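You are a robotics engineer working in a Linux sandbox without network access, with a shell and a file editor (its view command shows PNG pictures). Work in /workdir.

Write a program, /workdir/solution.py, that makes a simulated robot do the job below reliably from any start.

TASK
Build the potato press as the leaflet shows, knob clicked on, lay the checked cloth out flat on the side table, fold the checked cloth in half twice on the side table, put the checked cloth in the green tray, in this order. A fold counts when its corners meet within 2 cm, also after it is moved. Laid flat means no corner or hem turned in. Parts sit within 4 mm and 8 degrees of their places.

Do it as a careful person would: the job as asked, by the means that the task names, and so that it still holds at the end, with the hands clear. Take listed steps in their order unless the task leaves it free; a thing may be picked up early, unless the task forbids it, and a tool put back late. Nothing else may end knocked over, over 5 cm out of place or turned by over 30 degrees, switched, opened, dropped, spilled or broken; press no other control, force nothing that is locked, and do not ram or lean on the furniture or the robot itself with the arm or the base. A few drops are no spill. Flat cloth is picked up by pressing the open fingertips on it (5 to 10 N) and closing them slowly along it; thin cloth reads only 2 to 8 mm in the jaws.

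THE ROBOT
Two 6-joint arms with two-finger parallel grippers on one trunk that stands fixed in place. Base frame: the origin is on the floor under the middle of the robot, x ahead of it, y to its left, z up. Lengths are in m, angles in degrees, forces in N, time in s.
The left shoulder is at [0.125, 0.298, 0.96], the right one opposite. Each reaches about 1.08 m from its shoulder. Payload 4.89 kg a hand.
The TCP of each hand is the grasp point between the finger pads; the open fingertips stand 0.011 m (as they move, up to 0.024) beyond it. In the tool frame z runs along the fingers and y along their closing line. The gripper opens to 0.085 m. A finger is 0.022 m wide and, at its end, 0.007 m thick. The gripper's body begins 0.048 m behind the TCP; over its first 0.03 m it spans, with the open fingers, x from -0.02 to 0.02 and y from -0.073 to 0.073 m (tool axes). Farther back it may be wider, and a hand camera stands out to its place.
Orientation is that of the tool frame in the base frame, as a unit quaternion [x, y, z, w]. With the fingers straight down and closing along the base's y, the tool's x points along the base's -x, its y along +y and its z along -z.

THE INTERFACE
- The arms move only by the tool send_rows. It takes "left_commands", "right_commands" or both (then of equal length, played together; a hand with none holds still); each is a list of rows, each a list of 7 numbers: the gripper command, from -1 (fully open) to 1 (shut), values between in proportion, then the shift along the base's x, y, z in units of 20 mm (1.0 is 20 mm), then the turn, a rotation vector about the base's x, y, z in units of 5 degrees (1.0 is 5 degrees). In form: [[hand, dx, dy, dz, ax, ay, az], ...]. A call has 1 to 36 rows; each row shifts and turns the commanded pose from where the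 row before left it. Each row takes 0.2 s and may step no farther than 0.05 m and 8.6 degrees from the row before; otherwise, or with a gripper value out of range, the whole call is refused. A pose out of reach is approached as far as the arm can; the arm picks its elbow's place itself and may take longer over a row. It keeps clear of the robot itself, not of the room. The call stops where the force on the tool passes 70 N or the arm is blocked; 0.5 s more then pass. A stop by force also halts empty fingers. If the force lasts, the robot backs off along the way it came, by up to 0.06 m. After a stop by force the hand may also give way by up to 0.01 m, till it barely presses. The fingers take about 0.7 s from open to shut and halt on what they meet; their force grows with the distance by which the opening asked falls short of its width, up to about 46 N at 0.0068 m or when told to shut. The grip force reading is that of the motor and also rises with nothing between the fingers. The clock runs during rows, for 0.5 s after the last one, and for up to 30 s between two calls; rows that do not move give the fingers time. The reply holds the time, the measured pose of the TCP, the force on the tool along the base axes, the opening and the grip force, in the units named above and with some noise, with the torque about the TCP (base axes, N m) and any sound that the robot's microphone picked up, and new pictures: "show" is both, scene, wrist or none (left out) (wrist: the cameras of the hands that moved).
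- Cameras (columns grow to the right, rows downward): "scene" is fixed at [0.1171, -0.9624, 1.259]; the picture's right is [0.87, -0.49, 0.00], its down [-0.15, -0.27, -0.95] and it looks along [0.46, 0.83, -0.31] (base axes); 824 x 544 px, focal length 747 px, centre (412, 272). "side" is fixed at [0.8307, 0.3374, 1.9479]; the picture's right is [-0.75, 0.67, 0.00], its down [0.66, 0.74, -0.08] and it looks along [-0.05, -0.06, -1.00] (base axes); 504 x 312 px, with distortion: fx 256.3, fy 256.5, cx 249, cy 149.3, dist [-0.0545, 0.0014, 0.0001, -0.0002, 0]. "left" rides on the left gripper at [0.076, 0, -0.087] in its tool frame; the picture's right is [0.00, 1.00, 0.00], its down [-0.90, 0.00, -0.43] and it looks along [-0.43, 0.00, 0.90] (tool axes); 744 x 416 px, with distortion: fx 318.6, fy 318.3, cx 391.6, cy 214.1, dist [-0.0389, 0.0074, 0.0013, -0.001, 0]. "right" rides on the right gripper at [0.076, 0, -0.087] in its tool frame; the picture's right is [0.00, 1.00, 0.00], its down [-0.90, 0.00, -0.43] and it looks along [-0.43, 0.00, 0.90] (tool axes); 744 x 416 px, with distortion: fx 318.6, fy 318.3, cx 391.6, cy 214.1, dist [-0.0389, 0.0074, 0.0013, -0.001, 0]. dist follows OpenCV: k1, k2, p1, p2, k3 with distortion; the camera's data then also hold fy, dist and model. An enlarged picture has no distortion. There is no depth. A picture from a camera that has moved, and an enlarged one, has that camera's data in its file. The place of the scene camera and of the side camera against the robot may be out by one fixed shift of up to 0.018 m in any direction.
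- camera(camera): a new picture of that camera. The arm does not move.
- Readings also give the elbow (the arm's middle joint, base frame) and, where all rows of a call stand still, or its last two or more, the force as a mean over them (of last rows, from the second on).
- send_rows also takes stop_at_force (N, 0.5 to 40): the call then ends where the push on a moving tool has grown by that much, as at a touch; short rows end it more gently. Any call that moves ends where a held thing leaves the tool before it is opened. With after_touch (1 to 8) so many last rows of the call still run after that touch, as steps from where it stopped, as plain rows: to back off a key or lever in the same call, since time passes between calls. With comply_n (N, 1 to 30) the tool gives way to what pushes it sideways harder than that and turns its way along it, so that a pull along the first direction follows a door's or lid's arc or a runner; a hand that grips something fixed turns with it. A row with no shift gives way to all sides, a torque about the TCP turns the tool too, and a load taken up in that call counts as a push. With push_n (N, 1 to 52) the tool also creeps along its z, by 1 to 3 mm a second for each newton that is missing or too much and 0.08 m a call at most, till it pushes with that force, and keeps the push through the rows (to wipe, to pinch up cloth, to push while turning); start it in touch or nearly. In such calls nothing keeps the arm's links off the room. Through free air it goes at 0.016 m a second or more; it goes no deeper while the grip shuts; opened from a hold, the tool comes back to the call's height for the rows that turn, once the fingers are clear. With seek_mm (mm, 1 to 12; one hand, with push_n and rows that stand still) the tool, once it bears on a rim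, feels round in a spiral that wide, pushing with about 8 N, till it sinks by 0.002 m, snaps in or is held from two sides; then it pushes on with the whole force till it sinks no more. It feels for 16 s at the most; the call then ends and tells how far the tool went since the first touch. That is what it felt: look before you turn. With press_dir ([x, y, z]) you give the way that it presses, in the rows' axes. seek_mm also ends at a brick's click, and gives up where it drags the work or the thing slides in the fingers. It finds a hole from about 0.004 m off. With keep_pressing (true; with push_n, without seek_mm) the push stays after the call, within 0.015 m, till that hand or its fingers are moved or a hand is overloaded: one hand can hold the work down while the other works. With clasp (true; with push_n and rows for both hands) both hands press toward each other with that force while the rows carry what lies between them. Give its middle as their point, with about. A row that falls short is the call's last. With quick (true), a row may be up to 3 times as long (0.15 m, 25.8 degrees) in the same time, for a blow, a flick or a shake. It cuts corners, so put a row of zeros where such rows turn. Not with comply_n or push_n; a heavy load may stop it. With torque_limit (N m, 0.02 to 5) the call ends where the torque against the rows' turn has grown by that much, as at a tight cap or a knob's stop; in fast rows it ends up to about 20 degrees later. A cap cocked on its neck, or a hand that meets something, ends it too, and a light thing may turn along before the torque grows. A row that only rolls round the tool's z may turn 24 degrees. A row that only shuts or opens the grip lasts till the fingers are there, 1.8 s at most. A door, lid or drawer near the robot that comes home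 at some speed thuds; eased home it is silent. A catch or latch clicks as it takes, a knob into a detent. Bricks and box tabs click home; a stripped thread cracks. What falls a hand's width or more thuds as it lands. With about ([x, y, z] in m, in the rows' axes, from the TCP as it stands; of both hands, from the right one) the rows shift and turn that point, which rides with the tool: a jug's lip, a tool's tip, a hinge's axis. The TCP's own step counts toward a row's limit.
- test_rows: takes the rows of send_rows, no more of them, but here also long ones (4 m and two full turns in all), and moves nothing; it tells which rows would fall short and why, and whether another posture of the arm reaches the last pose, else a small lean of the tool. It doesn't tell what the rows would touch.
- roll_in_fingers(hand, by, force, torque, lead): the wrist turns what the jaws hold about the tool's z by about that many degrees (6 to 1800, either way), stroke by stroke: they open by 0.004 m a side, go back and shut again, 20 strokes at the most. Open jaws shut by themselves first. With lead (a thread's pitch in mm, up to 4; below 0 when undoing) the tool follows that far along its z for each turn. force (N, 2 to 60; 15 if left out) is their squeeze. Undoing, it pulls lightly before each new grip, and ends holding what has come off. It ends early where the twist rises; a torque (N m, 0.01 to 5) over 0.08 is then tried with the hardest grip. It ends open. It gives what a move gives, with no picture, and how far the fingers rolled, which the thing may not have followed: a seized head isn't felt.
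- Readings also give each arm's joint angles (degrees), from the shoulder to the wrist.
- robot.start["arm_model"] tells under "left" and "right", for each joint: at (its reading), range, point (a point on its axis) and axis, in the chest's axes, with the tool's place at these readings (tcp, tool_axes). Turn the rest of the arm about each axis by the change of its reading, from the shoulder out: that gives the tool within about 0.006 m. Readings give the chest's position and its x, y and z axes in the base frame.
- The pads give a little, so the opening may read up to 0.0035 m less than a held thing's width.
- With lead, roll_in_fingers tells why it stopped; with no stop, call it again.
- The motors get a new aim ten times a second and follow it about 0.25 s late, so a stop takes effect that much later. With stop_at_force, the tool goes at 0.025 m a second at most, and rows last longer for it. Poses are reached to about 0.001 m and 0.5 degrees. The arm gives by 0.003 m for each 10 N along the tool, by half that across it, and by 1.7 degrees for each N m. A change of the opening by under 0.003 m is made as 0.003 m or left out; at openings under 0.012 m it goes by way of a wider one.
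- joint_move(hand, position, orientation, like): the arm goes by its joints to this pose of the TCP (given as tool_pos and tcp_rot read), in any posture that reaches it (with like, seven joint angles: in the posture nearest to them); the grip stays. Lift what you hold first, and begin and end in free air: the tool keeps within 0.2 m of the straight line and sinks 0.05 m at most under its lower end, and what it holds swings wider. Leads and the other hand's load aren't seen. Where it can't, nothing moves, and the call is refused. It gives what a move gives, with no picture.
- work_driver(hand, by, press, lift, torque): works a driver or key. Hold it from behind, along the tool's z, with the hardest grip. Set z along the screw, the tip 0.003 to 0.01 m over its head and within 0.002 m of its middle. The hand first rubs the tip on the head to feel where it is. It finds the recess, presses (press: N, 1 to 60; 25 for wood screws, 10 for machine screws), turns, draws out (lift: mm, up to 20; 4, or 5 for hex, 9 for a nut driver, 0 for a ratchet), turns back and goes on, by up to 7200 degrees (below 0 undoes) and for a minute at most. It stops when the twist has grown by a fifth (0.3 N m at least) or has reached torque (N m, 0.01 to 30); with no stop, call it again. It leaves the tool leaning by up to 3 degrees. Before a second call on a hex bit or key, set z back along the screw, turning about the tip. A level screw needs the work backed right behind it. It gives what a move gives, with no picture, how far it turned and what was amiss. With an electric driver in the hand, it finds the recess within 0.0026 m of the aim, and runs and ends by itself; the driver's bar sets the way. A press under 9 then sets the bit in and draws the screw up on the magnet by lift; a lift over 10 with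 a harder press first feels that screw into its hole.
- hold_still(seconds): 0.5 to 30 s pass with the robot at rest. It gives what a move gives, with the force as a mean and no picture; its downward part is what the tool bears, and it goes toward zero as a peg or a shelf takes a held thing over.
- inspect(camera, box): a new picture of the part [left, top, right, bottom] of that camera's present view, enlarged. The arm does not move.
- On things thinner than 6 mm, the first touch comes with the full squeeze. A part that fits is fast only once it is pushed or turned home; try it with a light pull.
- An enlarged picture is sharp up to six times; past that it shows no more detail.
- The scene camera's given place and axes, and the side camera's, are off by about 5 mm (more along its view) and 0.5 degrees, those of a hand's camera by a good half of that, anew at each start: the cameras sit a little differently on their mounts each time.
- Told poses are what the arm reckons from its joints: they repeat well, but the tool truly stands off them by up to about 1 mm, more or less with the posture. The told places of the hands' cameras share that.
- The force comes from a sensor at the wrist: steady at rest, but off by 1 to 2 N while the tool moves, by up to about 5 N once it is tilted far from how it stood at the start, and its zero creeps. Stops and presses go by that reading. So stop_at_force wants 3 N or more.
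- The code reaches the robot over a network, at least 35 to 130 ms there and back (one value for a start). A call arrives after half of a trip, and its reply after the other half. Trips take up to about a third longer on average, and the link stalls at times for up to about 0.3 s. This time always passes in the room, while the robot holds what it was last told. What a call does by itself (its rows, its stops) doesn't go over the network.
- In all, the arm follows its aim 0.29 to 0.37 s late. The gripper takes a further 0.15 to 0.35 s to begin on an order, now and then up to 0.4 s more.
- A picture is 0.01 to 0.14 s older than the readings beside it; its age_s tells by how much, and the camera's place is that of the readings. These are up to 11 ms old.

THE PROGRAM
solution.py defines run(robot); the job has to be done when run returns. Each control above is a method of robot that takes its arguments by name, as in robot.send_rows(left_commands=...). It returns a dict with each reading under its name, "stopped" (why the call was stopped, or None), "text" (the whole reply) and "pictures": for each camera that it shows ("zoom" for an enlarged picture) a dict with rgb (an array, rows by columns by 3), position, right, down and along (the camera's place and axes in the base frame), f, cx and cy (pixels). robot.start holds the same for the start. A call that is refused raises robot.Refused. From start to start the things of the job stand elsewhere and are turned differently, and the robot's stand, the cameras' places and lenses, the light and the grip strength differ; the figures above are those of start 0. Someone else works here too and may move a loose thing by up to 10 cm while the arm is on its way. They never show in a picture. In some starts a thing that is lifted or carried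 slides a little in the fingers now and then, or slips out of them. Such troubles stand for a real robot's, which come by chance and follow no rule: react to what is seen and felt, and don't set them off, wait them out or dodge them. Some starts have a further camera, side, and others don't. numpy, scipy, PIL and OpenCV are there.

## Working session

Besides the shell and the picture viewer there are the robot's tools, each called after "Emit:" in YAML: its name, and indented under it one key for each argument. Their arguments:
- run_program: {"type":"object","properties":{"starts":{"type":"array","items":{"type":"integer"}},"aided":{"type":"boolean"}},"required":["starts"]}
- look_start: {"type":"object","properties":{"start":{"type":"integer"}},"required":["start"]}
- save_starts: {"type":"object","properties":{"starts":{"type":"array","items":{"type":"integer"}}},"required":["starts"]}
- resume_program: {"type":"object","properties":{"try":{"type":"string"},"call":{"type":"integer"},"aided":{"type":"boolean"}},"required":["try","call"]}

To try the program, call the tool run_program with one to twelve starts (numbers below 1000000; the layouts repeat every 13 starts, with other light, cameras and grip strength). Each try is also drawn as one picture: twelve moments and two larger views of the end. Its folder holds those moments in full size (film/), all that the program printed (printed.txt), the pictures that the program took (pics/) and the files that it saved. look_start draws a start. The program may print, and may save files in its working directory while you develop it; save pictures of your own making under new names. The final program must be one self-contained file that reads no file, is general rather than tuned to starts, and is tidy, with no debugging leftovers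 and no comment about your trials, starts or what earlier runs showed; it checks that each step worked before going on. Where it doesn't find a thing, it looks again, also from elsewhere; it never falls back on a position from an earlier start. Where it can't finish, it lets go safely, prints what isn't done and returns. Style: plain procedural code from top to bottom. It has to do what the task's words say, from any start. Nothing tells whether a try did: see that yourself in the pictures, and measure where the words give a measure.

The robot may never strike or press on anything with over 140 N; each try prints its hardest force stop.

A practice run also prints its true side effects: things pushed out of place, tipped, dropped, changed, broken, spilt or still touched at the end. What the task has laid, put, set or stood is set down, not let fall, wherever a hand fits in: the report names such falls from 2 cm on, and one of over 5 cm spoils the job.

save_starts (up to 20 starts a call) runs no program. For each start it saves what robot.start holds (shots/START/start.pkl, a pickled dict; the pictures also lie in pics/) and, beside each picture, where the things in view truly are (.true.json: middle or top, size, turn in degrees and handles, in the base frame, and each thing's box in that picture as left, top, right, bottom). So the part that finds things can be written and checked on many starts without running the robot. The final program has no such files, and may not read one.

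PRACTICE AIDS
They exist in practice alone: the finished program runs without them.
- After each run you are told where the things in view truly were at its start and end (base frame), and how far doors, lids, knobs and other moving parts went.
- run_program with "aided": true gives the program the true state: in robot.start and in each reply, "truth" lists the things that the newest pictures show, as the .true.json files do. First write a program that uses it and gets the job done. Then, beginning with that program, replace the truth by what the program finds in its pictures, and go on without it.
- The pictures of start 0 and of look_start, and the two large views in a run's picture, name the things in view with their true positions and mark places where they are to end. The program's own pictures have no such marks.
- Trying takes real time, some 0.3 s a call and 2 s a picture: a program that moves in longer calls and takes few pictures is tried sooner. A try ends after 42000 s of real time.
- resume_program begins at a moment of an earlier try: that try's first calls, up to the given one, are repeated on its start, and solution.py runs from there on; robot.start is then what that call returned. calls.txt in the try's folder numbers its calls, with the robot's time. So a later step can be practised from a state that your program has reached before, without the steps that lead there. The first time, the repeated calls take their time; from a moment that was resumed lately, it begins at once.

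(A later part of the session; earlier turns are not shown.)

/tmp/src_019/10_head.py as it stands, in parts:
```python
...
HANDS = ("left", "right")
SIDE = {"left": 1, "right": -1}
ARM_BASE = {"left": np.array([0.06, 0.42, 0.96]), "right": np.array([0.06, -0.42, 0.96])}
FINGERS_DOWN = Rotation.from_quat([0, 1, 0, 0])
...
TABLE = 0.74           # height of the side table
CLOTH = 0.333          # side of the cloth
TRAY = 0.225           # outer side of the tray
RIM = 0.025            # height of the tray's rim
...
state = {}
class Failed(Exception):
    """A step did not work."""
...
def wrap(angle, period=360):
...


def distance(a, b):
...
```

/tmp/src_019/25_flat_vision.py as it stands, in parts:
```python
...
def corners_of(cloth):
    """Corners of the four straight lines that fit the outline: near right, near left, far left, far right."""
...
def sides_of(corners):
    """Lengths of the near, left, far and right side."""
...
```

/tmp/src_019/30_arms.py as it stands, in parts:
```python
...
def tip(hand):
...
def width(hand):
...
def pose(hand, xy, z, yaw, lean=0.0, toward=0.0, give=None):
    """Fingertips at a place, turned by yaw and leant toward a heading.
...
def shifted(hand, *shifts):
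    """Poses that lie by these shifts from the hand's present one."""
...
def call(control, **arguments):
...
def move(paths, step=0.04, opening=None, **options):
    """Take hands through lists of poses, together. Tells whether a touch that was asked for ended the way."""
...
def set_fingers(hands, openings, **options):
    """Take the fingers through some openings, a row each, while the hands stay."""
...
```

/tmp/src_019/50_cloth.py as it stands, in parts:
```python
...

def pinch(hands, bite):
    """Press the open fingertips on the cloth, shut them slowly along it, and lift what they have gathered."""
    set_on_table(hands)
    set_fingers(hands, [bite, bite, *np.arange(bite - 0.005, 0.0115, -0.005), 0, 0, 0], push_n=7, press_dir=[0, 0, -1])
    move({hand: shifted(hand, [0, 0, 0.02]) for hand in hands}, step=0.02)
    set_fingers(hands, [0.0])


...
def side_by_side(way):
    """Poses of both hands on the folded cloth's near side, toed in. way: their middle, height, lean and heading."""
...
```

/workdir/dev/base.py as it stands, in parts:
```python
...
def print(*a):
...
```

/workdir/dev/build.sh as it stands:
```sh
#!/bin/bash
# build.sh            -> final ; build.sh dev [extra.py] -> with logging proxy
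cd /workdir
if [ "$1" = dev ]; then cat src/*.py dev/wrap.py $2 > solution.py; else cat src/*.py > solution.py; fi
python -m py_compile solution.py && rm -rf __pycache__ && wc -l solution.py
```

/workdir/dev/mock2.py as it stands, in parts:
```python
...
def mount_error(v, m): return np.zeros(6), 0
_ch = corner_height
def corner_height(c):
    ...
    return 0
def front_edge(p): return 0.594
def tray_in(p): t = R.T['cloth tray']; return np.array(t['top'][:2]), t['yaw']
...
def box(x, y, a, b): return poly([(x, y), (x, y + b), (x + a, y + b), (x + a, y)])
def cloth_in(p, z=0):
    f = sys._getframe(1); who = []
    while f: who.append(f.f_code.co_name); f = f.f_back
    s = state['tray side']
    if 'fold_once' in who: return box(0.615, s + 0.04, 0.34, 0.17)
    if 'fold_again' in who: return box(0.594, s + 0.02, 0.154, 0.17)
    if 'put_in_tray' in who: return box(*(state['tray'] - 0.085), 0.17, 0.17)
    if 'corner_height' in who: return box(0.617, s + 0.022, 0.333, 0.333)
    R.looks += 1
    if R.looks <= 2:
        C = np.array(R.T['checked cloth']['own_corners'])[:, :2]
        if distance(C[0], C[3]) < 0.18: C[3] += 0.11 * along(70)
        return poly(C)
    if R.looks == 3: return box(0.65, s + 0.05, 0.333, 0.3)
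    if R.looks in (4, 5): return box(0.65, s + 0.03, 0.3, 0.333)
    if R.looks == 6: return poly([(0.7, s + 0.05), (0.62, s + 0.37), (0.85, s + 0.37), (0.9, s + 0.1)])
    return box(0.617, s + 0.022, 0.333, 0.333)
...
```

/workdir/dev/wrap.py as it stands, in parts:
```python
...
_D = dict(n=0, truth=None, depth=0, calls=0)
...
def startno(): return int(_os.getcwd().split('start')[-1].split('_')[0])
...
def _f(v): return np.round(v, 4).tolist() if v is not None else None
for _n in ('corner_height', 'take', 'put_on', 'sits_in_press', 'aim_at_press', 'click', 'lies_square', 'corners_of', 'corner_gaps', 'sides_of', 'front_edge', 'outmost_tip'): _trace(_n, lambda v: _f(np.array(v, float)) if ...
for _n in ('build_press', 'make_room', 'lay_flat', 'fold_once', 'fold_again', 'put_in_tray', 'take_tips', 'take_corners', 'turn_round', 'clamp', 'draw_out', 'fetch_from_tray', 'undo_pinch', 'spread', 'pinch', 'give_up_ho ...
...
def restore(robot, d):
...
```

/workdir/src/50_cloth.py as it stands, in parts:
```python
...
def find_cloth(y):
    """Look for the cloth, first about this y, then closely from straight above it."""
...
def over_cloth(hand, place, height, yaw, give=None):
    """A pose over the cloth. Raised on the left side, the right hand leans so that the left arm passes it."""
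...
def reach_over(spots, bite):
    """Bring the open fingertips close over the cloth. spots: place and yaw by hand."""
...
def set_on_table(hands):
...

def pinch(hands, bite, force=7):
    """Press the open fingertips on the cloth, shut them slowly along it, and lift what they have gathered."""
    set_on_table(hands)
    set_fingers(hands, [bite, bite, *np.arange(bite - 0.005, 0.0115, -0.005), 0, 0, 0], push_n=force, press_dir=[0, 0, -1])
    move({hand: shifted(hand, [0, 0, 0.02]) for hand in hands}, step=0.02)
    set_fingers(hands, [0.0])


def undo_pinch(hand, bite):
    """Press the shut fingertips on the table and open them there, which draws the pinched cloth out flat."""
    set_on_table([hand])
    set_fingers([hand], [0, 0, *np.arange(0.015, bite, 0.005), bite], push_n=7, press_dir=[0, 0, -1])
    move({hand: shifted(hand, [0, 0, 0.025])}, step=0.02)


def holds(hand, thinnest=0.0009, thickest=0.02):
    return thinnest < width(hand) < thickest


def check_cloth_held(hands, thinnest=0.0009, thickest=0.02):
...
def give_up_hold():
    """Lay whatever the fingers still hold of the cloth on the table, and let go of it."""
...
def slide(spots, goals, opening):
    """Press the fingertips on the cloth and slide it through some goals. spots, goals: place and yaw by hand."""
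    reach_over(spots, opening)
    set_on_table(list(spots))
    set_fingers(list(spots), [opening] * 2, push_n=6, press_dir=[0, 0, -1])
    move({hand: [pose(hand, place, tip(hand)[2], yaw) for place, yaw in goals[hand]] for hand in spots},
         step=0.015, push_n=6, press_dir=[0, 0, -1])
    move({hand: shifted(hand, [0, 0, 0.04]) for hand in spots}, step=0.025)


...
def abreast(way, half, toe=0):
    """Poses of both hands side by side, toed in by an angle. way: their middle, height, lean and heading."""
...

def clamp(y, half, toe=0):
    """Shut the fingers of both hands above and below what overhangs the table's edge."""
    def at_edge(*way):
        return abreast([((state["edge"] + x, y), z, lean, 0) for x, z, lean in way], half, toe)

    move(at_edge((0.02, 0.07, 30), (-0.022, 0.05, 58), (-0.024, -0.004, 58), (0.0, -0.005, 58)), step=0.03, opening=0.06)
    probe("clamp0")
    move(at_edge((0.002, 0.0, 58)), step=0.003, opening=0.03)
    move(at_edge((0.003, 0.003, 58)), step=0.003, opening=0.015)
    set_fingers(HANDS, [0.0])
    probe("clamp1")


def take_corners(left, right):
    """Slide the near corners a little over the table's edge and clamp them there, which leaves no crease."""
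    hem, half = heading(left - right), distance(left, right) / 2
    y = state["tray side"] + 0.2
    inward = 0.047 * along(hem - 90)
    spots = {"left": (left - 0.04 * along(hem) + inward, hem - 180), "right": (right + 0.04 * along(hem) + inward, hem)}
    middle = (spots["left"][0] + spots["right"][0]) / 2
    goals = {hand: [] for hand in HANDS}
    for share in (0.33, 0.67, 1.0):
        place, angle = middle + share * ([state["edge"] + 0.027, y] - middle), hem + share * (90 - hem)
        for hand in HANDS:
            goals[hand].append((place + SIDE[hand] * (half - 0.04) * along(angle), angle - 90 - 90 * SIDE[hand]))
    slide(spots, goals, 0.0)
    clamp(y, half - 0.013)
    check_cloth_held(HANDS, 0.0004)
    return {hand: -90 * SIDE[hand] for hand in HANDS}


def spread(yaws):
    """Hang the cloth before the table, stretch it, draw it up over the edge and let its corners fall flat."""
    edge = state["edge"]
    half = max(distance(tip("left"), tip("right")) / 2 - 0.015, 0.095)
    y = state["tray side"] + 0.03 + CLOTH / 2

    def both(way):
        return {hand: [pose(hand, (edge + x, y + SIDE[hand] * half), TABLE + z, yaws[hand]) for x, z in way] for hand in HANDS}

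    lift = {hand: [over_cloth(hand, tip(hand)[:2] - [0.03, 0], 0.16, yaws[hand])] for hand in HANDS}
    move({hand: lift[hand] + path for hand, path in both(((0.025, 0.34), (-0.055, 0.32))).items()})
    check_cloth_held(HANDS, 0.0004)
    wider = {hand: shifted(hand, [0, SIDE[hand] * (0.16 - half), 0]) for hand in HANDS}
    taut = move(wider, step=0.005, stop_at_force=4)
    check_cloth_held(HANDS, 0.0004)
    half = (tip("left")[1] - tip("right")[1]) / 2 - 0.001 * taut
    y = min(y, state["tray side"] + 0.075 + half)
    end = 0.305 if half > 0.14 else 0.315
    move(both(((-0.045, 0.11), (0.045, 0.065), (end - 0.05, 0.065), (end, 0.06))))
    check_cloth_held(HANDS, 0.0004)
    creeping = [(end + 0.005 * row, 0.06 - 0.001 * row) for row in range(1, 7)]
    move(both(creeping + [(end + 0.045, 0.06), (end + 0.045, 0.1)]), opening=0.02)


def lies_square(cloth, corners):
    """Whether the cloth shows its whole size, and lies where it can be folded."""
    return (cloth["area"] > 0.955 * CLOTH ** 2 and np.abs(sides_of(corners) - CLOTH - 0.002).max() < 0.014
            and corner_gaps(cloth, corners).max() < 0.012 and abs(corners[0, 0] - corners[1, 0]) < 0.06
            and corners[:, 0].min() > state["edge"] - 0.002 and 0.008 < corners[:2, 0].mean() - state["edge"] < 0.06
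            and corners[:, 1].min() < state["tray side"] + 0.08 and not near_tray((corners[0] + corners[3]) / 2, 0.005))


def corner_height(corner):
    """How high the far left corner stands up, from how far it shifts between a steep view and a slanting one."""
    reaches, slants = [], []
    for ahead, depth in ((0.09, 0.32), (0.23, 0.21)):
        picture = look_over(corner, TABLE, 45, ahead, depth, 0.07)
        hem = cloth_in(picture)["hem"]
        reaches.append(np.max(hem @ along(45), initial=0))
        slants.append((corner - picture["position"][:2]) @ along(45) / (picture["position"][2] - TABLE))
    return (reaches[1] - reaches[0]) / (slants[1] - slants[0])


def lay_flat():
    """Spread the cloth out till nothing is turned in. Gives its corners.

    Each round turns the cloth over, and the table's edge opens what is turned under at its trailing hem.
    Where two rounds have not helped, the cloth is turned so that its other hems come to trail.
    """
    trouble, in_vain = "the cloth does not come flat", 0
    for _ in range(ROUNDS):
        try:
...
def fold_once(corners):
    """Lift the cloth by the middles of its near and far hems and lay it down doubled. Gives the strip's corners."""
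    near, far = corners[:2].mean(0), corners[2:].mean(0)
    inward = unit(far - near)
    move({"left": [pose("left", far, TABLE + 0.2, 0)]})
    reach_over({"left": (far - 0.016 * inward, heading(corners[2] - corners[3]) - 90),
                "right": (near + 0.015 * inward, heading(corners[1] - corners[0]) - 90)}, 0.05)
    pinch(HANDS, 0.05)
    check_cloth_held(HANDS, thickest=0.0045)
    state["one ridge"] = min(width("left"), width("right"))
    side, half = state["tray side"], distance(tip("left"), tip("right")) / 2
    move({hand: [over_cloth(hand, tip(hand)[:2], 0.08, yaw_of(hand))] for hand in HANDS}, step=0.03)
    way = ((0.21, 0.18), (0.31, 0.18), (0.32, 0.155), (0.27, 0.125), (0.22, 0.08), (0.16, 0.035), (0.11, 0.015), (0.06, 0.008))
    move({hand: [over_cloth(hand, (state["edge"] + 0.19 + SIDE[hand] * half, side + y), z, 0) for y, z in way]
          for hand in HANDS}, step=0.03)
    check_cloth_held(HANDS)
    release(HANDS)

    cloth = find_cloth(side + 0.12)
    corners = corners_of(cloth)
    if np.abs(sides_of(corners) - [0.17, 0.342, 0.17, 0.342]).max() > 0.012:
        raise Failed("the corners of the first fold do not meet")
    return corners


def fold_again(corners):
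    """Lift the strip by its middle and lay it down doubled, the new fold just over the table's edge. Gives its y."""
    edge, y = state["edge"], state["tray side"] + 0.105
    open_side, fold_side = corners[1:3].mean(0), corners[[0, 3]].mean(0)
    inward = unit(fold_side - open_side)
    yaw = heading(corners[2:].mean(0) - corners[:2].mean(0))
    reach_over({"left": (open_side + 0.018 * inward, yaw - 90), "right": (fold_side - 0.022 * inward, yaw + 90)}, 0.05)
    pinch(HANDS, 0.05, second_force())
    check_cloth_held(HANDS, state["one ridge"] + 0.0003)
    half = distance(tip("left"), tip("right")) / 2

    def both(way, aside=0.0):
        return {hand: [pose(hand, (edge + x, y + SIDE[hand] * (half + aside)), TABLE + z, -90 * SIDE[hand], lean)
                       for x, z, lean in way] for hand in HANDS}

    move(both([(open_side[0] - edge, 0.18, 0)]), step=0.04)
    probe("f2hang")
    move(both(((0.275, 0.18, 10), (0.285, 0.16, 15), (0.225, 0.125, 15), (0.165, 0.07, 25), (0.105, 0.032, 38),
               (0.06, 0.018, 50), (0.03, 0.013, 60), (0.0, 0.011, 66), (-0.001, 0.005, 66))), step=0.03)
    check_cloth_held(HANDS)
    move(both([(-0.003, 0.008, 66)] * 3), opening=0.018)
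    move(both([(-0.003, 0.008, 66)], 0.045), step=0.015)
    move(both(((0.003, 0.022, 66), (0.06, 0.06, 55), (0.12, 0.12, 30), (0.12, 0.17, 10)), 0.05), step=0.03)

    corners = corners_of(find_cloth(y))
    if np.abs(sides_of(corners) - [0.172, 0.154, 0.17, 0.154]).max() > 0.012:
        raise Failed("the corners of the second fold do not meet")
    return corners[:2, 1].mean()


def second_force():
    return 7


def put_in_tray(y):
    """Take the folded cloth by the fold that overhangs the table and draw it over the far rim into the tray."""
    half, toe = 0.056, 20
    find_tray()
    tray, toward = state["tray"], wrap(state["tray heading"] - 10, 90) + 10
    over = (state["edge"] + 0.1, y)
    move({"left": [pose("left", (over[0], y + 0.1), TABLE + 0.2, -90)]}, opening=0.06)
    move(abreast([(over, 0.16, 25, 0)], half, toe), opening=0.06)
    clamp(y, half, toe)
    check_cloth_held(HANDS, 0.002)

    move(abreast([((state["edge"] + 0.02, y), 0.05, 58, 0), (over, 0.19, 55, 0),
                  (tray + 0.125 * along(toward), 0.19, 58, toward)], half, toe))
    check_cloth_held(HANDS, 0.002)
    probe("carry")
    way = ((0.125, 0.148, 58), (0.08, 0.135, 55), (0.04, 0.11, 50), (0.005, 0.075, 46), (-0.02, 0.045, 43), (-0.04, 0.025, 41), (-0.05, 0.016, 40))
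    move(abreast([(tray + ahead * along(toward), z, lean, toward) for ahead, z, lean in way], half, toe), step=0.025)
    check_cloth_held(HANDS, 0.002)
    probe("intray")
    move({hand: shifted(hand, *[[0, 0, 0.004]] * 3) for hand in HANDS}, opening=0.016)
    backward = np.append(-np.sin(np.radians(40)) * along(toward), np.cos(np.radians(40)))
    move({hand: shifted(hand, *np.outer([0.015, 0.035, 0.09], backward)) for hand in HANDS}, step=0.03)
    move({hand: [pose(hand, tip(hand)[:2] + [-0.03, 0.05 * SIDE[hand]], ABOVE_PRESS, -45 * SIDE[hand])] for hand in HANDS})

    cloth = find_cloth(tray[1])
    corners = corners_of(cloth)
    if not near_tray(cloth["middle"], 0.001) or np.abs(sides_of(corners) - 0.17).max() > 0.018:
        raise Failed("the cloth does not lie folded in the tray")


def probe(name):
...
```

Emit:
resume_program:
  try: "018_start95"
  call: 216
  aided: true

```text
start 95: the program ran to its end; ended at 442 s after 18 calls; force stops 0; side effects: none; picture: runs/020_start95/film.png
truly, at the start (base frame, m): press beaker middle [0.765, 0.409, 0.777], turned 36.0 degrees; press sieve middle [0.895, 0.638, 0.775], turned -49.0 degrees; press plunger middle [0.773, 0.607, 0.789], turned 89.0 degrees; guide lid middle [0.663, 0.624, 0.751], turned -162.0 degrees; press knob middle [0.652, 0.451, 0.755], turned 24.0 degrees; checked cloth middle [0.819, 0.182, 0.76], its own corners [[0.744, 0.226, 0.741], [0.78, 0.135, 0.741], [0.916, 0.113, 0.741], [0.9, 0.333, 0.741]], 31% lying open; side table top [0.895, 0.2, 0.74], turned -90.0 degrees; cloth tray top [0.889, -0.061, 0.744], turned -97.0 degrees; green tray middle [0.889, -0.061, 0.752], turned -97.0 degrees
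truly, at the end (base frame, m): press beaker middle [0.783, 0.644, 0.777], turned 37.0 degrees; press sieve middle [0.782, 0.643, 0.805], turned -95.0 degrees; press plunger middle [0.783, 0.644, 0.822], turned 70.0 degrees; guide lid middle [0.783, 0.643, 0.845], turned 164.0 degrees; press knob middle [0.783, 0.644, 0.873], turned -11.0 degrees; checked cloth middle [0.78, 0.223, 0.763], its own corners [[0.886, 0.219, 0.755], [0.852, 0.255, 0.745], [0.774, 0.311, 0.746], [0.709, 0.262, 0.754]], 21% lying open; side table top [0.895, 0.2, 0.74], turned -90.0 degrees; cloth tray top [0.889, -0.061, 0.744], turned -97.0 degrees; green tray middle [0.889, -0.061, 0.752], turned -97.0 degrees
truly, parts that move: door lever turns from 0 (shut) to 40 (open) degrees: -0 at the start, -0 to -0 on the way, -0 at the end
the cloth is not in the fingers as it should be
```

```bash
cd /workdir; cut -c1-170 runs/020_start95/log.txt | head -30; cat runs/020_start95/calls.txt | tail -3
```

```text
  pic 1 restore-experiment call 1
  409.8 #2 search/find_cloth/experiment 1 l [714,184,1130] F[0,1,1] w85.1  
  pic 2 findcloth-experiment call 3
OK cloth_in [] 0.533
OK tray_in [] ([0.8858, -0.0586], 83.3)
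  411.1 #4 find_cloth/experiment 1 l [704,190,1135] F[1,0,1] w85.1  
  pic 3 findcloth-experimentZ call 5
CLOTH findcloth-experimentZ 0.5 [[956,263,6],[952,271,4],[617,274,7],[622,271,5]]
OK cloth_in [] 0.528
OK corners_of [] [[0.616, 0.1047], [0.6161, 0.2767], [0.9575, 0.2761], [0.9567, 0.1079]]
  414.6 #6 reach_over/fold_again/experiment 13 l [787,259,860] F[1,1,1] w50.5 r [786,129,860] F[1,1,-1] w50.2  
  416.2 #7 reach_over/fold_again/experiment 4 l [787,258,773] F[0,0,1] w50.5 r [786,128,772] F[1,0,0] w50.2  
  418.2 #8 set_on_table/pinch/fold_again 6 l [787,258,745] F[0,0,0] w50.5 r [786,128,745] F[1,0,0] w50.2  
  427.4 #9 set_fingers/pinch/fold_again 12 l [788,258,743] F[1,-1,6] w2.3 r [787,128,742] F[1,0,8] w7.3  
  429.2 #10 pinch/fold_again/experiment 2 l [787,258,760] F[0,0,0] w2.3 r [787,128,757] F[1,1,-1] w3.6  
  430.2 #11 set_fingers/pinch/fold_again 1 l [787,258,760] F[0,0,0] w2.3 r [787,128,757] F[1,1,-1] w3.6  
OK pinch [] 
FAIL fold_again [] the cloth is not in the fingers as it should be
  431.8 #12 raise_hands/park/find_cloth 4 r [781,141,884] F[4,35,-40] w2.6  
  435.2 #13 park/find_cloth/experiment 13 r [554,-313,1012] F[0,0,-1] w85.1  
  436.8 #14 raise_hands/search/find_cloth 4 l [786,258,905] F[0,0,0] w2.3  
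  439.9 #15 search/find_cloth/experiment 12 l [715,200,1129] F[1,1,1] w85.1  
  pic 4 findcloth-experiment call 16
OK cloth_in [] 0.213
OK tray_in [] ([0.886, -0.0578], 83.3)
  441.9 #17 find_cloth/experiment 5 l [795,209,990] F[0,0,1] w85.1  
  pic 5 findcloth-experimentZ call 18
CLOTH findcloth-experimentZ 0.21 [[886,219,15],[852,255,5],[774,311,6],[709,262,14]]
OK cloth_in [] 0.219
END 441.9
232 440.0 s camera
233 441.9 s send_rows
234 442.0 s inspect
```

```bash
cd /workdir; cat > dev/x_res.py <<'E'
SAVED = {
95: {'tray': [0.8882, -0.0595], 'heading': 83.3, 'press': [0.7825, 0.6432], 'mount': [-0.00065, 5e-05, -0.00165, 0.00578, -0.00029, -0.00473], 'edge': 0.5939},
111: {'press': [0.8294, 0.6401], 'tray': [0.822, -0.0634], 'heading': 76.6, 'mount': [-0.00319, 0.00366, -0.0006, -0.00458, -0.00259, 0.00028], 'edge': 0.5917},
}
PROBES = dict(f2hang=('left',), clamp0=('left', 'right'), clamp1=('left',), carry=('scene',), intray=('left',))
def trial(x, inset, bite, force, dw=0.005, pic=False):
    reach_over({'left': (np.array([x, 0.2764 - inset]), -90)}, bite)
    set_on_table(['left'])
    set_fingers(['left'], [bite, bite, *np.arange(bite - dw, 0.0115, -dw), 0, 0, 0], push_n=force, press_dir=[0, 0, -1])
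    w = width('left')
    move({'left': shifted('left', [0, 0, 0.02])}, step=0.02)
    print(x, inset, bite, force, dw, '->', w, width('left'))
    if pic: _D['tag'] = 'pinched'; call('camera', camera='left')
    undo_pinch('left', bite)
def experiment(robot):
    restore(robot, SAVED[startno()])
    trial(0.7865, 0.018, 0.05, 3.5, pic=True)
    trial(0.7035, 0.018, 0.078, 7, pic=True)
    trial(0.8695, 0.045, 0.05, 7, pic=True)
E
dev/build.sh dev dev/x_res.py
```

```text
1219 solution.py
```

Emit:
resume_program:
  try: "018_start95"
  call: 216

```text
start 95: the program ran to its end; ended at 472 s after 28 calls; force stops 0; side effects: none; picture: runs/021_start95/film.png
truly, at the start (base frame, m): press beaker middle [0.765, 0.409, 0.777], turned 36.0 degrees; press sieve middle [0.895, 0.638, 0.775], turned -49.0 degrees; press plunger middle [0.773, 0.607, 0.789], turned 89.0 degrees; guide lid middle [0.663, 0.624, 0.751], turned -162.0 degrees; press knob middle [0.652, 0.451, 0.755], turned 24.0 degrees; checked cloth middle [0.819, 0.182, 0.76], its own corners [[0.744, 0.226, 0.741], [0.78, 0.135, 0.741], [0.916, 0.113, 0.741], [0.9, 0.333, 0.741]], 31% lying open; side table top [0.895, 0.2, 0.74], turned -90.0 degrees; cloth tray top [0.889, -0.061, 0.744], turned -97.0 degrees; green tray middle [0.889, -0.061, 0.752], turned -97.0 degrees
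truly, at the end (base frame, m): press beaker middle [0.783, 0.644, 0.777], turned 37.0 degrees; press sieve middle [0.782, 0.643, 0.805], turned -95.0 degrees; guide lid middle [0.783, 0.643, 0.845], turned 164.0 degrees; press knob middle [0.783, 0.644, 0.873], turned -11.0 degrees; checked cloth middle [0.77, 0.209, 0.744], its own corners [[0.924, 0.284, 0.756], [0.911, 0.298, 0.741], [0.64, 0.304, 0.742], [0.613, 0.279, 0.753]], 48% lying open; side table top [0.895, 0.2, 0.74], turned -90.0 degrees; cloth tray top [0.889, -0.061, 0.744], turned -97.0 degrees; green tray middle [0.889, -0.061, 0.752], turned -97.0 degrees; potato press leaflet middle [1.084, 0.605, 0.873], turned -90.0 degrees
0.7865 0.018 0.05 3.5 0.005 -> 0.0023 0.0023
0.7035 0.018 0.078 7 0.005 -> 0.005 0.0043
0.8695 0.045 0.05 7 0.005 -> 0.002 0.002
```

```bash
cd /workdir; python dev/sheet.py 021 pinched 3 500
```

```text
3
```

View /workdir/m.png

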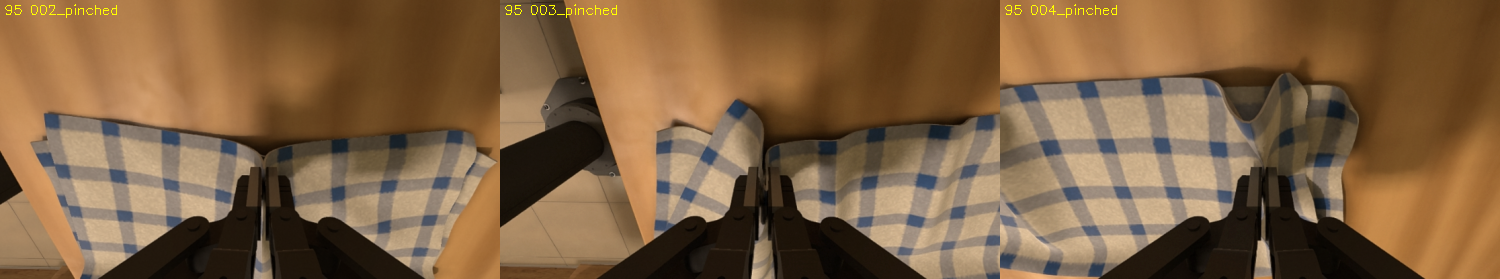

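```bash
cd /workdir; cut -c1-150 runs/021_start95/log.txt | grep -E "set_fingers"
```

```text
  420.7 #5 set_fingers/trial/experiment 12 l [787,258,743] F[0,0,4] w2.3  
  426.9 #9 set_fingers/undo_pinch/trial 11 l [787,259,740] F[0,1,5] w50.8  
  443.8 #14 set_fingers/trial/experiment 18 l [704,258,743] F[0,-1,6] w5.0  
  451.1 #18 set_fingers/undo_pinch/trial 16 l [703,258,733] F[1,1,2] w78.5  
  463.5 #23 set_fingers/trial/experiment 12 l [870,231,743] F[-1,1,7] w2.0  
  470.9 #27 set_fingers/undo_pinch/trial 11 l [871,231,739] F[0,0,6] w50.2  
```

```bash
cd /workdir; python - <<'E'
s=open('src/50_cloth.py').read()
a=s.index('def spread('); b=s.index('def lies_square(')
s=s[:a]+'''def side_by_side(y, half, way, yaws=ACROSS):
    """Poses of both hands on either side of a y. way: x beyond the table's edge, and height."""
    return {hand: [pose(hand, (state["edge"] + x, y + SIDE[hand] * half), TABLE + z, yaws[hand]) for x, z in way] for hand in HANDS}


def hang_up(y, half, yaws=ACROSS):
    """Lift the cloth till it hangs free before the table."""
    lift = {hand: [over_cloth(hand, tip(hand)[:2] - [0.02, 0], 0.16, yaws[hand])] for hand in HANDS}
    move({hand: lift[hand] + path for hand, path in side_by_side(y, half, ((0.025, 0.34), (-0.055, 0.32)), yaws).items()})
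    check_cloth_held(HANDS, 0.0004)


def spread(yaws):
    """Hang the cloth before the table, stretch it, draw it up over the edge and let its corners fall flat."""
    half = np.clip(distance(tip("left"), tip("right")) / 2 - 0.01, 0.095, 0.145 if yaws == ACROSS else 0.13)
    y = state["tray side"] + 0.03 + CLOTH / 2
    hang_up(y, half, yaws)
    taut = move({hand: shifted(hand, [0, SIDE[hand] * (0.16 - half), 0]) for hand in HANDS}, step=0.005, stop_at_force=4)
    check_cloth_held(HANDS, 0.0004)
    half = (tip("left")[1] - tip("right")[1]) / 2 - 0.001 * taut
    y = min(y, state["tray side"] + 0.075 + half)
    end = 0.305 if half > 0.14 else 0.315
    move(side_by_side(y, half, ((-0.045, 0.11), (0.045, 0.065), (end - 0.05, 0.065), (end, 0.06)), yaws))
    check_cloth_held(HANDS, 0.0004)
    creeping = [(end + 0.005 * row, 0.06 - 0.001 * row) for row in range(1, 7)]
    move(side_by_side(y, half, creeping + [(end + 0.045, 0.06), (end + 0.045, 0.1)], yaws), opening=0.02)


'''+s[b:]
s=s.replace('''    return {hand: -90 * SIDE[hand] for hand in HANDS}
''','''    return ACROSS
''')
a=s.index('def corner_height('); b=s.index('def lay_flat(')
s=s[:a]+s[b:]
s=s.replace('''    state["one ridge"] = min(width("left"), width("right"))
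''','')
s=s.replace('state["edge"] + 0.19 + SIDE[hand] * half, side + y)','state["edge"] - OVERHANG + CLOTH / 2 + SIDE[hand] * half, side + y)')
s=s.replace('[0.17, 0.342, 0.17, 0.342]).max() > 0.012','[0.17, 0.316, 0.17, 0.316]).max() > 0.014')
a=s.index('def fold_again('); b=s.index('def put_in_tray(')
s=s[:a]+'''def fold_again(corners):
    """Take the strip by its overhanging end, draw it up over the edge and lay that end back on the other.

    Gives the y of the folded cloth.
    """
    edge, y, half = state["edge"], corners[:2, 1].mean(), sides_of(corners)[0] / 2 - 0.016
    come_abreast(y, half)
    clamp(y, half)
    check_cloth_held(HANDS, 0.0012)
    free = corners[2:, 0].mean() - (tip("left")[0] + tip("right")[0]) / 2
    y = state["tray side"] + 0.125
    hang_up(y, half)
    probe("f2hang")
    end = free - OVERHANG - 0.014
    move(side_by_side(y, half, ((-0.045, 0.11), (0.045, 0.06), (end - 0.05, 0.05), (end, 0.045))))
    probe("f2drawn")
    move(side_by_side(y, half, ((0.25, 0.085), (0.2, 0.12), (0.14, 0.13))), step=0.025)
    probe("f2top")
    back = edge - OVERHANG + CLOTH + 0.003 - free
    move(abreast([((back + x, y), z, lean, 0) for x, z, lean in
                  ((0.08, 0.11, 30), (0.035, 0.07, 50), (0.008, 0.03, 58), (0.0, 0.012, 58))], half), step=0.02)
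    check_cloth_held(HANDS, 0.0012)
    probe("f2laid")
    move(abreast([((back, y), 0.015, 58, 0)] * 3, half), opening=0.012)
    move(abreast([((back - 0.024, y), 0.02, 58, 0)], half + 0.02), step=0.01)
    move(abreast([((back - 0.024, y), 0.06, 55, 0), ((edge + 0.08, y), 0.17, 10, 0)], half + 0.03), step=0.03)

    corners = corners_of(find_cloth(y))
    if np.abs(sides_of(corners) - [0.172, 0.146, 0.17, 0.146]).max() > second_tolerance():
        raise Failed("the corners of the second fold do not meet")
    return corners[:2, 1].mean()


def second_tolerance():
    return 0.03


'''+s[b:]
s=s.replace('''    move({"left": [pose("left", (over[0], y + 0.1), TABLE + 0.2, -90)]}, opening=0.06)
    move(abreast([(over, 0.16, 25, 0)], half, toe), opening=0.06)
''','''    come_abreast(y, half, toe)
''')
s=s.replace('''def clamp(y, half, toe=0):''','''def come_abreast(y, half, toe=0):
    """Bring the empty hands side by side over the table's edge, the left one first."""
    move({"left": [pose("left", (state["edge"] + 0.1, y + half + 0.04), TABLE + 0.2, -90)]}, opening=0.06)
    move(abreast([((state["edge"] + 0.07, y), 0.14, 25, 0)], half, toe), opening=0.06)


def clamp(y, half, toe=0):''')
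s=s.replace('half, toe = 0.056, 20','half, toe = 0.066, 20')
s=s.replace('[state["edge"] + 0.027, y] - middle','[state["edge"] + 0.047 - OVERHANG, y] - middle')
s=s.replace('def pinch(hands, bite, force=7):','def pinch(hands, bite):').replace('0, 0, 0], push_n=force','0, 0, 0], push_n=7')
a=s.index('def undo_pinch('); b=s.index('def holds(')
s=s[:a]+s[b:]
open('src/50_cloth.py','w').write(s)
h=open('src/10_head.py').read()
h=h.replace('''TRAY = 0.225 ''','''OVERHANG = 0.021       # how far the cloth stands over the table's edge to be clamped
TRAY = 0.225 ''').replace('''ARM_BASE =''','''ACROSS = {"left": -90, "right": 90}  # yaws at which the fingers shut along x, the cameras outward
ARM_BASE =''')
open('src/10_head.py','w').write(h)
w=open('dev/wrap.py').read()
w=w.replace("for _n in ('corner_height', ","for _n in (")
open('dev/wrap.py','w').write(w)
m=open('dev/mock2.py').read()
a=m.index('_ch = corner_height'); b=m.index('def front_edge')
m=m[:a]+m[b:]
m=m.replace("box(0.615, s + 0.04, 0.34, 0.17)","box(0.594, s + 0.04, 0.316, 0.17)").replace("box(0.594, s + 0.02, 0.154, 0.17)","box(0.594, s + 0.04, 0.146, 0.17)")
open('dev/mock2.py','w').write(m)
E
python dev/mock2.py 2>&1 | grep -v ^Done | cut -c1-330
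cat > dev/x_res.py <<'E'
SAVED = {
95: {'tray': [0.8882, -0.0595], 'heading': 83.3, 'press': [0.7825, 0.6432], 'mount': [-0.00065, 5e-05, -0.00165, 0.00578, -0.00029, -0.00473], 'edge': 0.5939},
}
PROBES = dict(f2hang=('scene',), f2drawn=('scene',), f2top=('scene',), f2laid=('scene', 'left'), clamp0=('left',), clamp1=('left',), carry=('scene',), intray=('left',))
def experiment(robot):
    restore(robot, SAVED[startno()])
    try:
        d = np.array([state['edge'] - OVERHANG - 0.618, 0])
        spots = {'right': (np.array([0.70, 0.115]), 90)}
        reach_over(spots, 0.06)
        slide(spots, {'right': [(spots['right'][0] + d, 90)]}, 0.06)
        put_in_tray(fold_again(corners_of(find_cloth(state["tray side"] + 0.12))))
    except Failed as e:
        print(e); give_up_hold(); find_cloth(0.2)
E
dev/build.sh dev dev/x_res.py
```

```text
0 calls 179 t 320 side -0.033  {}
1 calls 179 t 320 side -0.033  {}
2 calls 179 t 320 side -0.026  {}
3 calls 179 t 322 side -0.007  {}
4 calls 179 t 323 side 0.063  {}
5 calls 179 t 321 side 0.013  {}
6 calls 179 t 320 side 0.029  {}
7 calls 179 t 324 side 0.063  {}
8 calls 179 t 321 side -0.020  {}
9 calls 179 t 321 side 0.038  {}
10 calls 179 t 322 side 0.041  {}
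11 calls 179 t 326 side 0.046  {}
12 calls 170 t 294 side 0.030  {}
1209 solution.py
```

Emit:
resume_program:
  try: "018_start95"
  call: 216
  aided: true

```text
start 95: the program ran to its end; ended at 518 s after 67 calls; force stops 0; side effects: none; picture: runs/022_start95/film.png
truly, at the start (base frame, m): press beaker middle [0.765, 0.409, 0.777], turned 36.0 degrees; press sieve middle [0.895, 0.638, 0.775], turned -49.0 degrees; press plunger middle [0.773, 0.607, 0.789], turned 89.0 degrees; guide lid middle [0.663, 0.624, 0.751], turned -162.0 degrees; press knob middle [0.652, 0.451, 0.755], turned 24.0 degrees; checked cloth middle [0.819, 0.182, 0.76], its own corners [[0.744, 0.226, 0.741], [0.78, 0.135, 0.741], [0.916, 0.113, 0.741], [0.9, 0.333, 0.741]], 31% lying open; side table top [0.895, 0.2, 0.74], turned -90.0 degrees; cloth tray top [0.889, -0.061, 0.744], turned -97.0 degrees; green tray middle [0.889, -0.061, 0.752], turned -97.0 degrees
truly, at the end (base frame, m): press beaker middle [0.783, 0.644, 0.777], turned 37.0 degrees; press sieve middle [0.782, 0.643, 0.805], turned -95.0 degrees; guide lid middle [0.783, 0.643, 0.845], turned 164.0 degrees; press knob middle [0.783, 0.644, 0.873], turned -11.0 degrees; checked cloth middle [0.896, -0.07, 0.751], its own corners [[0.801, -0.035, 0.745], [0.824, 0.014, 0.748], [0.827, 0.048, 0.748], [0.923, -0.134, 0.753]], 28% lying open; side table top [0.895, 0.2, 0.74], turned -90.0 degrees; cloth tray top [0.889, -0.061, 0.744], turned -97.0 degrees; green tray middle [0.889, -0.061, 0.752], turned -97.0 degrees
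the cloth does not lie folded in the tray
```

```bash
cd /workdir; grep -vE "^  pic|^OK (cloth_in|tray_in)" runs/022_start95/log.txt | cut -c1-150 | grep -vE "search/|raise_hands|park/|find_cloth/"; python dev/sheet.py 022 findcloth-experimentZ,clamp0l,clamp1l,f2hangs,f2drawns,f2tops,f2laids,f2laidl,findcloth-foldagainZ,carrys,intrayl,findcloth-putintrayZ 5 380
```

```text
  412.0 #2 reach_over/experiment 12 r [691,90,868] F[1,0,0] w60.1  ODD ['right hand out of reach, approached as far as the arm can: row 12 (row 12: th
  413.8 #3 reach_over/experiment 5 r [700,115,772] F[1,0,0] w60.1  
  414.8 #4 reach_over/slide/experiment 1 r [700,115,772] F[1,0,0] w60.1  
  415.7 #5 reach_over/slide/experiment 1 r [700,115,772] F[0,-1,0] w60.1  
  417.7 #6 set_on_table/slide/experiment 6 r [700,115,745] F[1,0,0] w60.1  
  418.9 #7 set_fingers/slide/experiment 2 r [700,115,741] F[1,0,1] w60.1  
  420.4 #8 slide/experiment 4 r [656,116,736] F[3,0,6] w60.7  
  421.6 #9 slide/experiment 2 r [654,115,772] F[1,-1,0] w60.1  
CLOTH findcloth-experimentZ 0.51 [[936,250,6],[933,257,4],[598,276,7],[603,273,4]]
OK corners_of [] [[0.5948, 0.107], [0.5948, 0.2794], [0.9384, 0.2631], [0.9302, 0.0944]]
OK sides_of [] [0.1724, 0.344, 0.1689, 0.3357]
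  432.0 #16 come_abreast/fold_again/experiment 12 l [694,303,940] F[0,1,1] w60.4  
  435.1 #17 come_abreast/fold_again/experiment 12 l [664,263,880] F[0,-1,1] w60.4 r [663,123,880] F[2,2,0] w60.1  
  437.9 #18 clamp/fold_again/experiment 10 l [594,264,735] F[-2,-1,0] w60.4 r [594,122,735] F[2,3,-1] w60.1  
CLOTH clamp0 0.51 [[936,250,6],[933,257,4],[598,276,7],[603,273,4]]
  439.9 #20 clamp/fold_again/experiment 2 l [596,264,740] F[-1,-2,0] w30.4 r [596,124,740] F[3,3,-1] w30.0  
  441.0 #21 clamp/fold_again/experiment 2 l [597,263,743] F[-1,-2,1] w15.2 r [597,123,743] F[2,4,-1] w15.2  
  442.6 #22 set_fingers/clamp/fold_again 1 l [597,263,744] F[0,-2,2] w2.0 r [598,123,745] F[4,3,4] w2.3  
CLOTH clamp1 0.51 [[933,250,6],[929,257,3],[596,276,4],[599,273,2]]
OK clamp [] 
  446.7 #24 hang_up/fold_again/experiment 16 l [539,258,1059] F[0,0,0] w1.7 r [538,118,1058] F[1,-1,0] w2.3  
CLOTH f2hang 0.11 [[506,174,-28],[514,220,-9],[537,270,316],[557,91,199]]
  451.2 #27 fold_again/experiment 17 l [896,259,785] F[0,-1,2] w1.7 r [895,118,784] F[2,3,0] w2.3  
CLOTH f2drawn 0.48 [[581,181,-13],[585,227,9],[898,271,41],[790,100,24]]
  453.8 #29 fold_again/experiment 9 l [733,259,870] F[2,0,1] w1.7 r [734,119,871] F[1,0,-1] w2.3  
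CLOTH f2top 0.31 [[581,181,-13],[584,227,8],[732,270,125],[755,97,12]]
  457.3 #31 fold_again/experiment 13 l [572,259,752] F[0,-2,1] w1.3 r [572,119,752] F[3,3,0] w2.3  
CLOTH f2laid 0.28 [[570,180,-13],[583,227,6],[583,267,12],[693,101,6]]
  458.9 #34 fold_again/experiment 3 l [572,259,754] F[0,-1,1] w12.5 r [572,118,755] F[3,3,-1] w12.5  
  460.4 #35 fold_again/experiment 4 l [548,279,761] F[0,-2,1] w12.5 r [549,99,760] F[3,3,-1] w12.5  
  462.8 #36 fold_again/experiment 8 l [674,289,910] F[0,0,0] w12.5 r [673,88,910] F[2,-1,0] w12.5  
CLOTH findcloth-foldagainZ 0.28 [[573,180,-15],[582,231,-4],[574,267,-1],[693,100,6]]
OK corners_of [] [[0.5947, 0.0654], [0.5947, 0.2646], [0.74, 0.2549], [0.7463, 0.0848]]
OK sides_of [] [0.1992, 0.1456, 0.1702, 0.1528]
OK fold_again [] 
  476.4 #44 come_abreast/put_in_tray/experiment 12 l [694,271,940] F[-1,1,0] w60.4  
  479.9 #45 come_abreast/put_in_tray/experiment 13 l [664,232,880] F[-1,0,0] w60.4 r [664,99,880] F[1,1,-1] w60.1  
  482.7 #46 clamp/put_in_tray/experiment 10 l [594,231,736] F[-1,-2,0] w60.4 r [594,99,735] F[3,4,-1] w60.1  
CLOTH clamp0 0.28 [[573,180,-15],[582,231,-4],[574,267,-1],[693,100,6]]
  484.6 #48 clamp/put_in_tray/experiment 2 l [595,231,739] F[-2,-3,0] w30.4 r [596,99,740] F[3,3,-2] w30.0  
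  486.5 #49 clamp/put_in_tray/experiment 2 l [596,231,743] F[-5,-1,0] w13.2 r [596,99,743] F[0,4,-2] w12.9  
  492.2 #50 set_fingers/clamp/put_in_tray 1 l [594,231,742] F[-11,-2,-1] w4.0 r [593,99,743] F[-8,4,-1] w3.3  
CLOTH clamp1 0.28 [[564,181,-10],[583,229,9],[575,267,12],[687,99,6]]
OK clamp [] 
  496.9 #52 put_in_tray/experiment 18 l [1021,-10,931] F[-2,-2,-1] w2.6 r [1006,-141,930] F[2,4,-1] w2.3  
CLOTH carry 0.12 [[984,-57,183],[1010,-11,197],[1006,27,201],[1016,-146,99]]
  500.4 #54 put_in_tray/experiment 13 l [845,12,757] F[0,-2,0] w2.6 r [829,-120,757] F[3,3,1] w2.3  
CLOTH intray 0.27 [[805,-38,13],[836,10,26],[835,49,33],[922,-133,13]]
  501.8 #56 put_in_tray/experiment 3 l [845,11,761] F[0,-1,-1] w15.5 r [829,-120,760] F[2,3,-1] w15.5  
  503.4 #57 put_in_tray/experiment 4 l [787,18,830] F[0,-2,0] w15.5 r [771,-114,829] F[3,2,0] w15.5  
  506.2 #58 put_in_tray/experiment 10 l [757,68,905] F[0,0,0] w15.5 r [741,-164,906] F[1,0,0] w15.5  
CLOTH findcloth-putintrayZ 0.28 [[801,-35,5],[824,14,8],[827,48,8],[923,-134,13]]
OK corners_of [] [[0.8001, -0.1397], [0.8206, 0.0518], [0.999, 0.0133], [0.9786, -0.1634]]
OK sides_of [] [0.1925, 0.1825, 0.1779, 0.18]
FAIL put_in_tray [] the cloth does not lie folded in the tray
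OK give_up_hold [] 
CLOTH findcloth-experimentZ 0.28 [[801,-35,5],[824,14,8],[827,48,8],[923,-134,13]]
END 517.9
15
```

View /workdir/m.png

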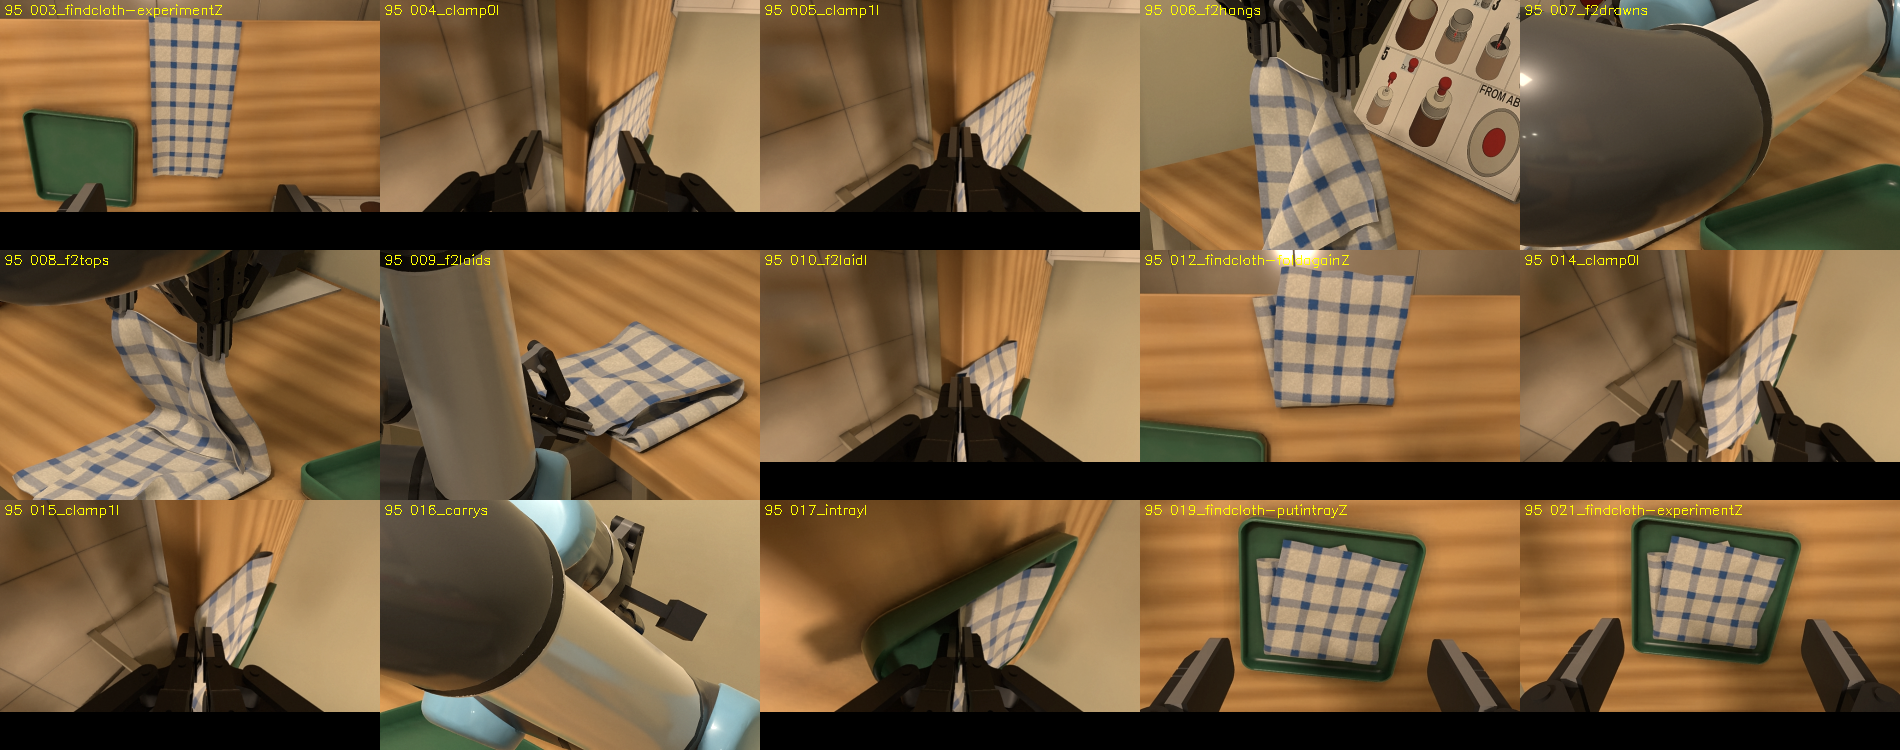

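```bash
cd /workdir; python - <<'E'
s=open('src/50_cloth.py').read()
s=s.replace('''    set_fingers(list(spots), [opening] * 2, push_n=6, press_dir=[0, 0, -1])
''','''    set_fingers(list(spots), [opening] * (10 if opening else 5), push_n=6, press_dir=[0, 0, -1])
''')
s=s.replace('''        return abreast([((state["edge"] + x, y), z, lean, 0) for x, z, lean in way], half, toe)
''','''        return abreast([((state["edge"] + x - 0.011 * np.sin(np.radians(toe)), y), z, lean, 0) for x, z, lean in way], half, toe)
''')
s=s.replace("at_edge((0.002, 0.0, 58))","at_edge((0.001, 0.0, 58))").replace("at_edge((0.003, 0.003, 58))","at_edge((0.002, 0.004, 58))")
open('src/50_cloth.py','w').write(s)
x=open('dev/x_res.py').read()
x=x.replace("""        spots = {'right': (np.array([0.70, 0.115]), 90)}
        reach_over(spots, 0.06)
        slide(spots, {'right': [(spots['right'][0] + d, 90)]}, 0.06)
""","""        spots = {'right': (np.array([0.68, 0.113]), 0), 'left': (np.array([0.9, 0.115]), 0)}
        move({'left': [pose('left', (0.9, 0.115), TABLE + .2, 0)]})
        slide(spots, {h: [(spots[h][0] + d, 0)] for h in HANDS}, 0.0)
""").replace("f2drawn=('scene',)","f2drawn=('left',)").replace("carry=('scene',)","carry=('left',)")
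open('dev/x_res.py','w').write(x)
E
dev/build.sh dev dev/x_res.py
```

```text
1209 solution.py
```

Emit:
resume_program:
  try: "018_start95"
  call: 216
  aided: true

```text
start 95: the program ran to its end; ended at 479 s after 45 calls; force stops 0; side effects: none; picture: runs/023_start95/film.png
truly, at the start (base frame, m): press beaker middle [0.765, 0.409, 0.777], turned 36.0 degrees; press sieve middle [0.895, 0.638, 0.775], turned -49.0 degrees; press plunger middle [0.773, 0.607, 0.789], turned 89.0 degrees; guide lid middle [0.663, 0.624, 0.751], turned -162.0 degrees; press knob middle [0.652, 0.451, 0.755], turned 24.0 degrees; checked cloth middle [0.819, 0.182, 0.76], its own corners [[0.744, 0.226, 0.741], [0.78, 0.135, 0.741], [0.916, 0.113, 0.741], [0.9, 0.333, 0.741]], 31% lying open; side table top [0.895, 0.2, 0.74], turned -90.0 degrees; cloth tray top [0.889, -0.061, 0.744], turned -97.0 degrees; green tray middle [0.889, -0.061, 0.752], turned -97.0 degrees
truly, at the end (base frame, m): press beaker middle [0.783, 0.644, 0.777], turned 37.0 degrees; press sieve middle [0.782, 0.643, 0.805], turned -95.0 degrees; guide lid middle [0.783, 0.643, 0.845], turned 164.0 degrees; press knob middle [0.783, 0.644, 0.873], turned -11.0 degrees; checked cloth middle [0.655, 0.119, 0.751], its own corners [[0.608, 0.263, 0.742], [0.615, 0.267, 0.745], [0.618, 0.053, 0.741], [0.638, 0.034, 0.741]], 31% lying open; side table top [0.895, 0.2, 0.74], turned -90.0 degrees; cloth tray top [0.889, -0.061, 0.744], turned -97.0 degrees
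the corners of the second fold do not meet
```

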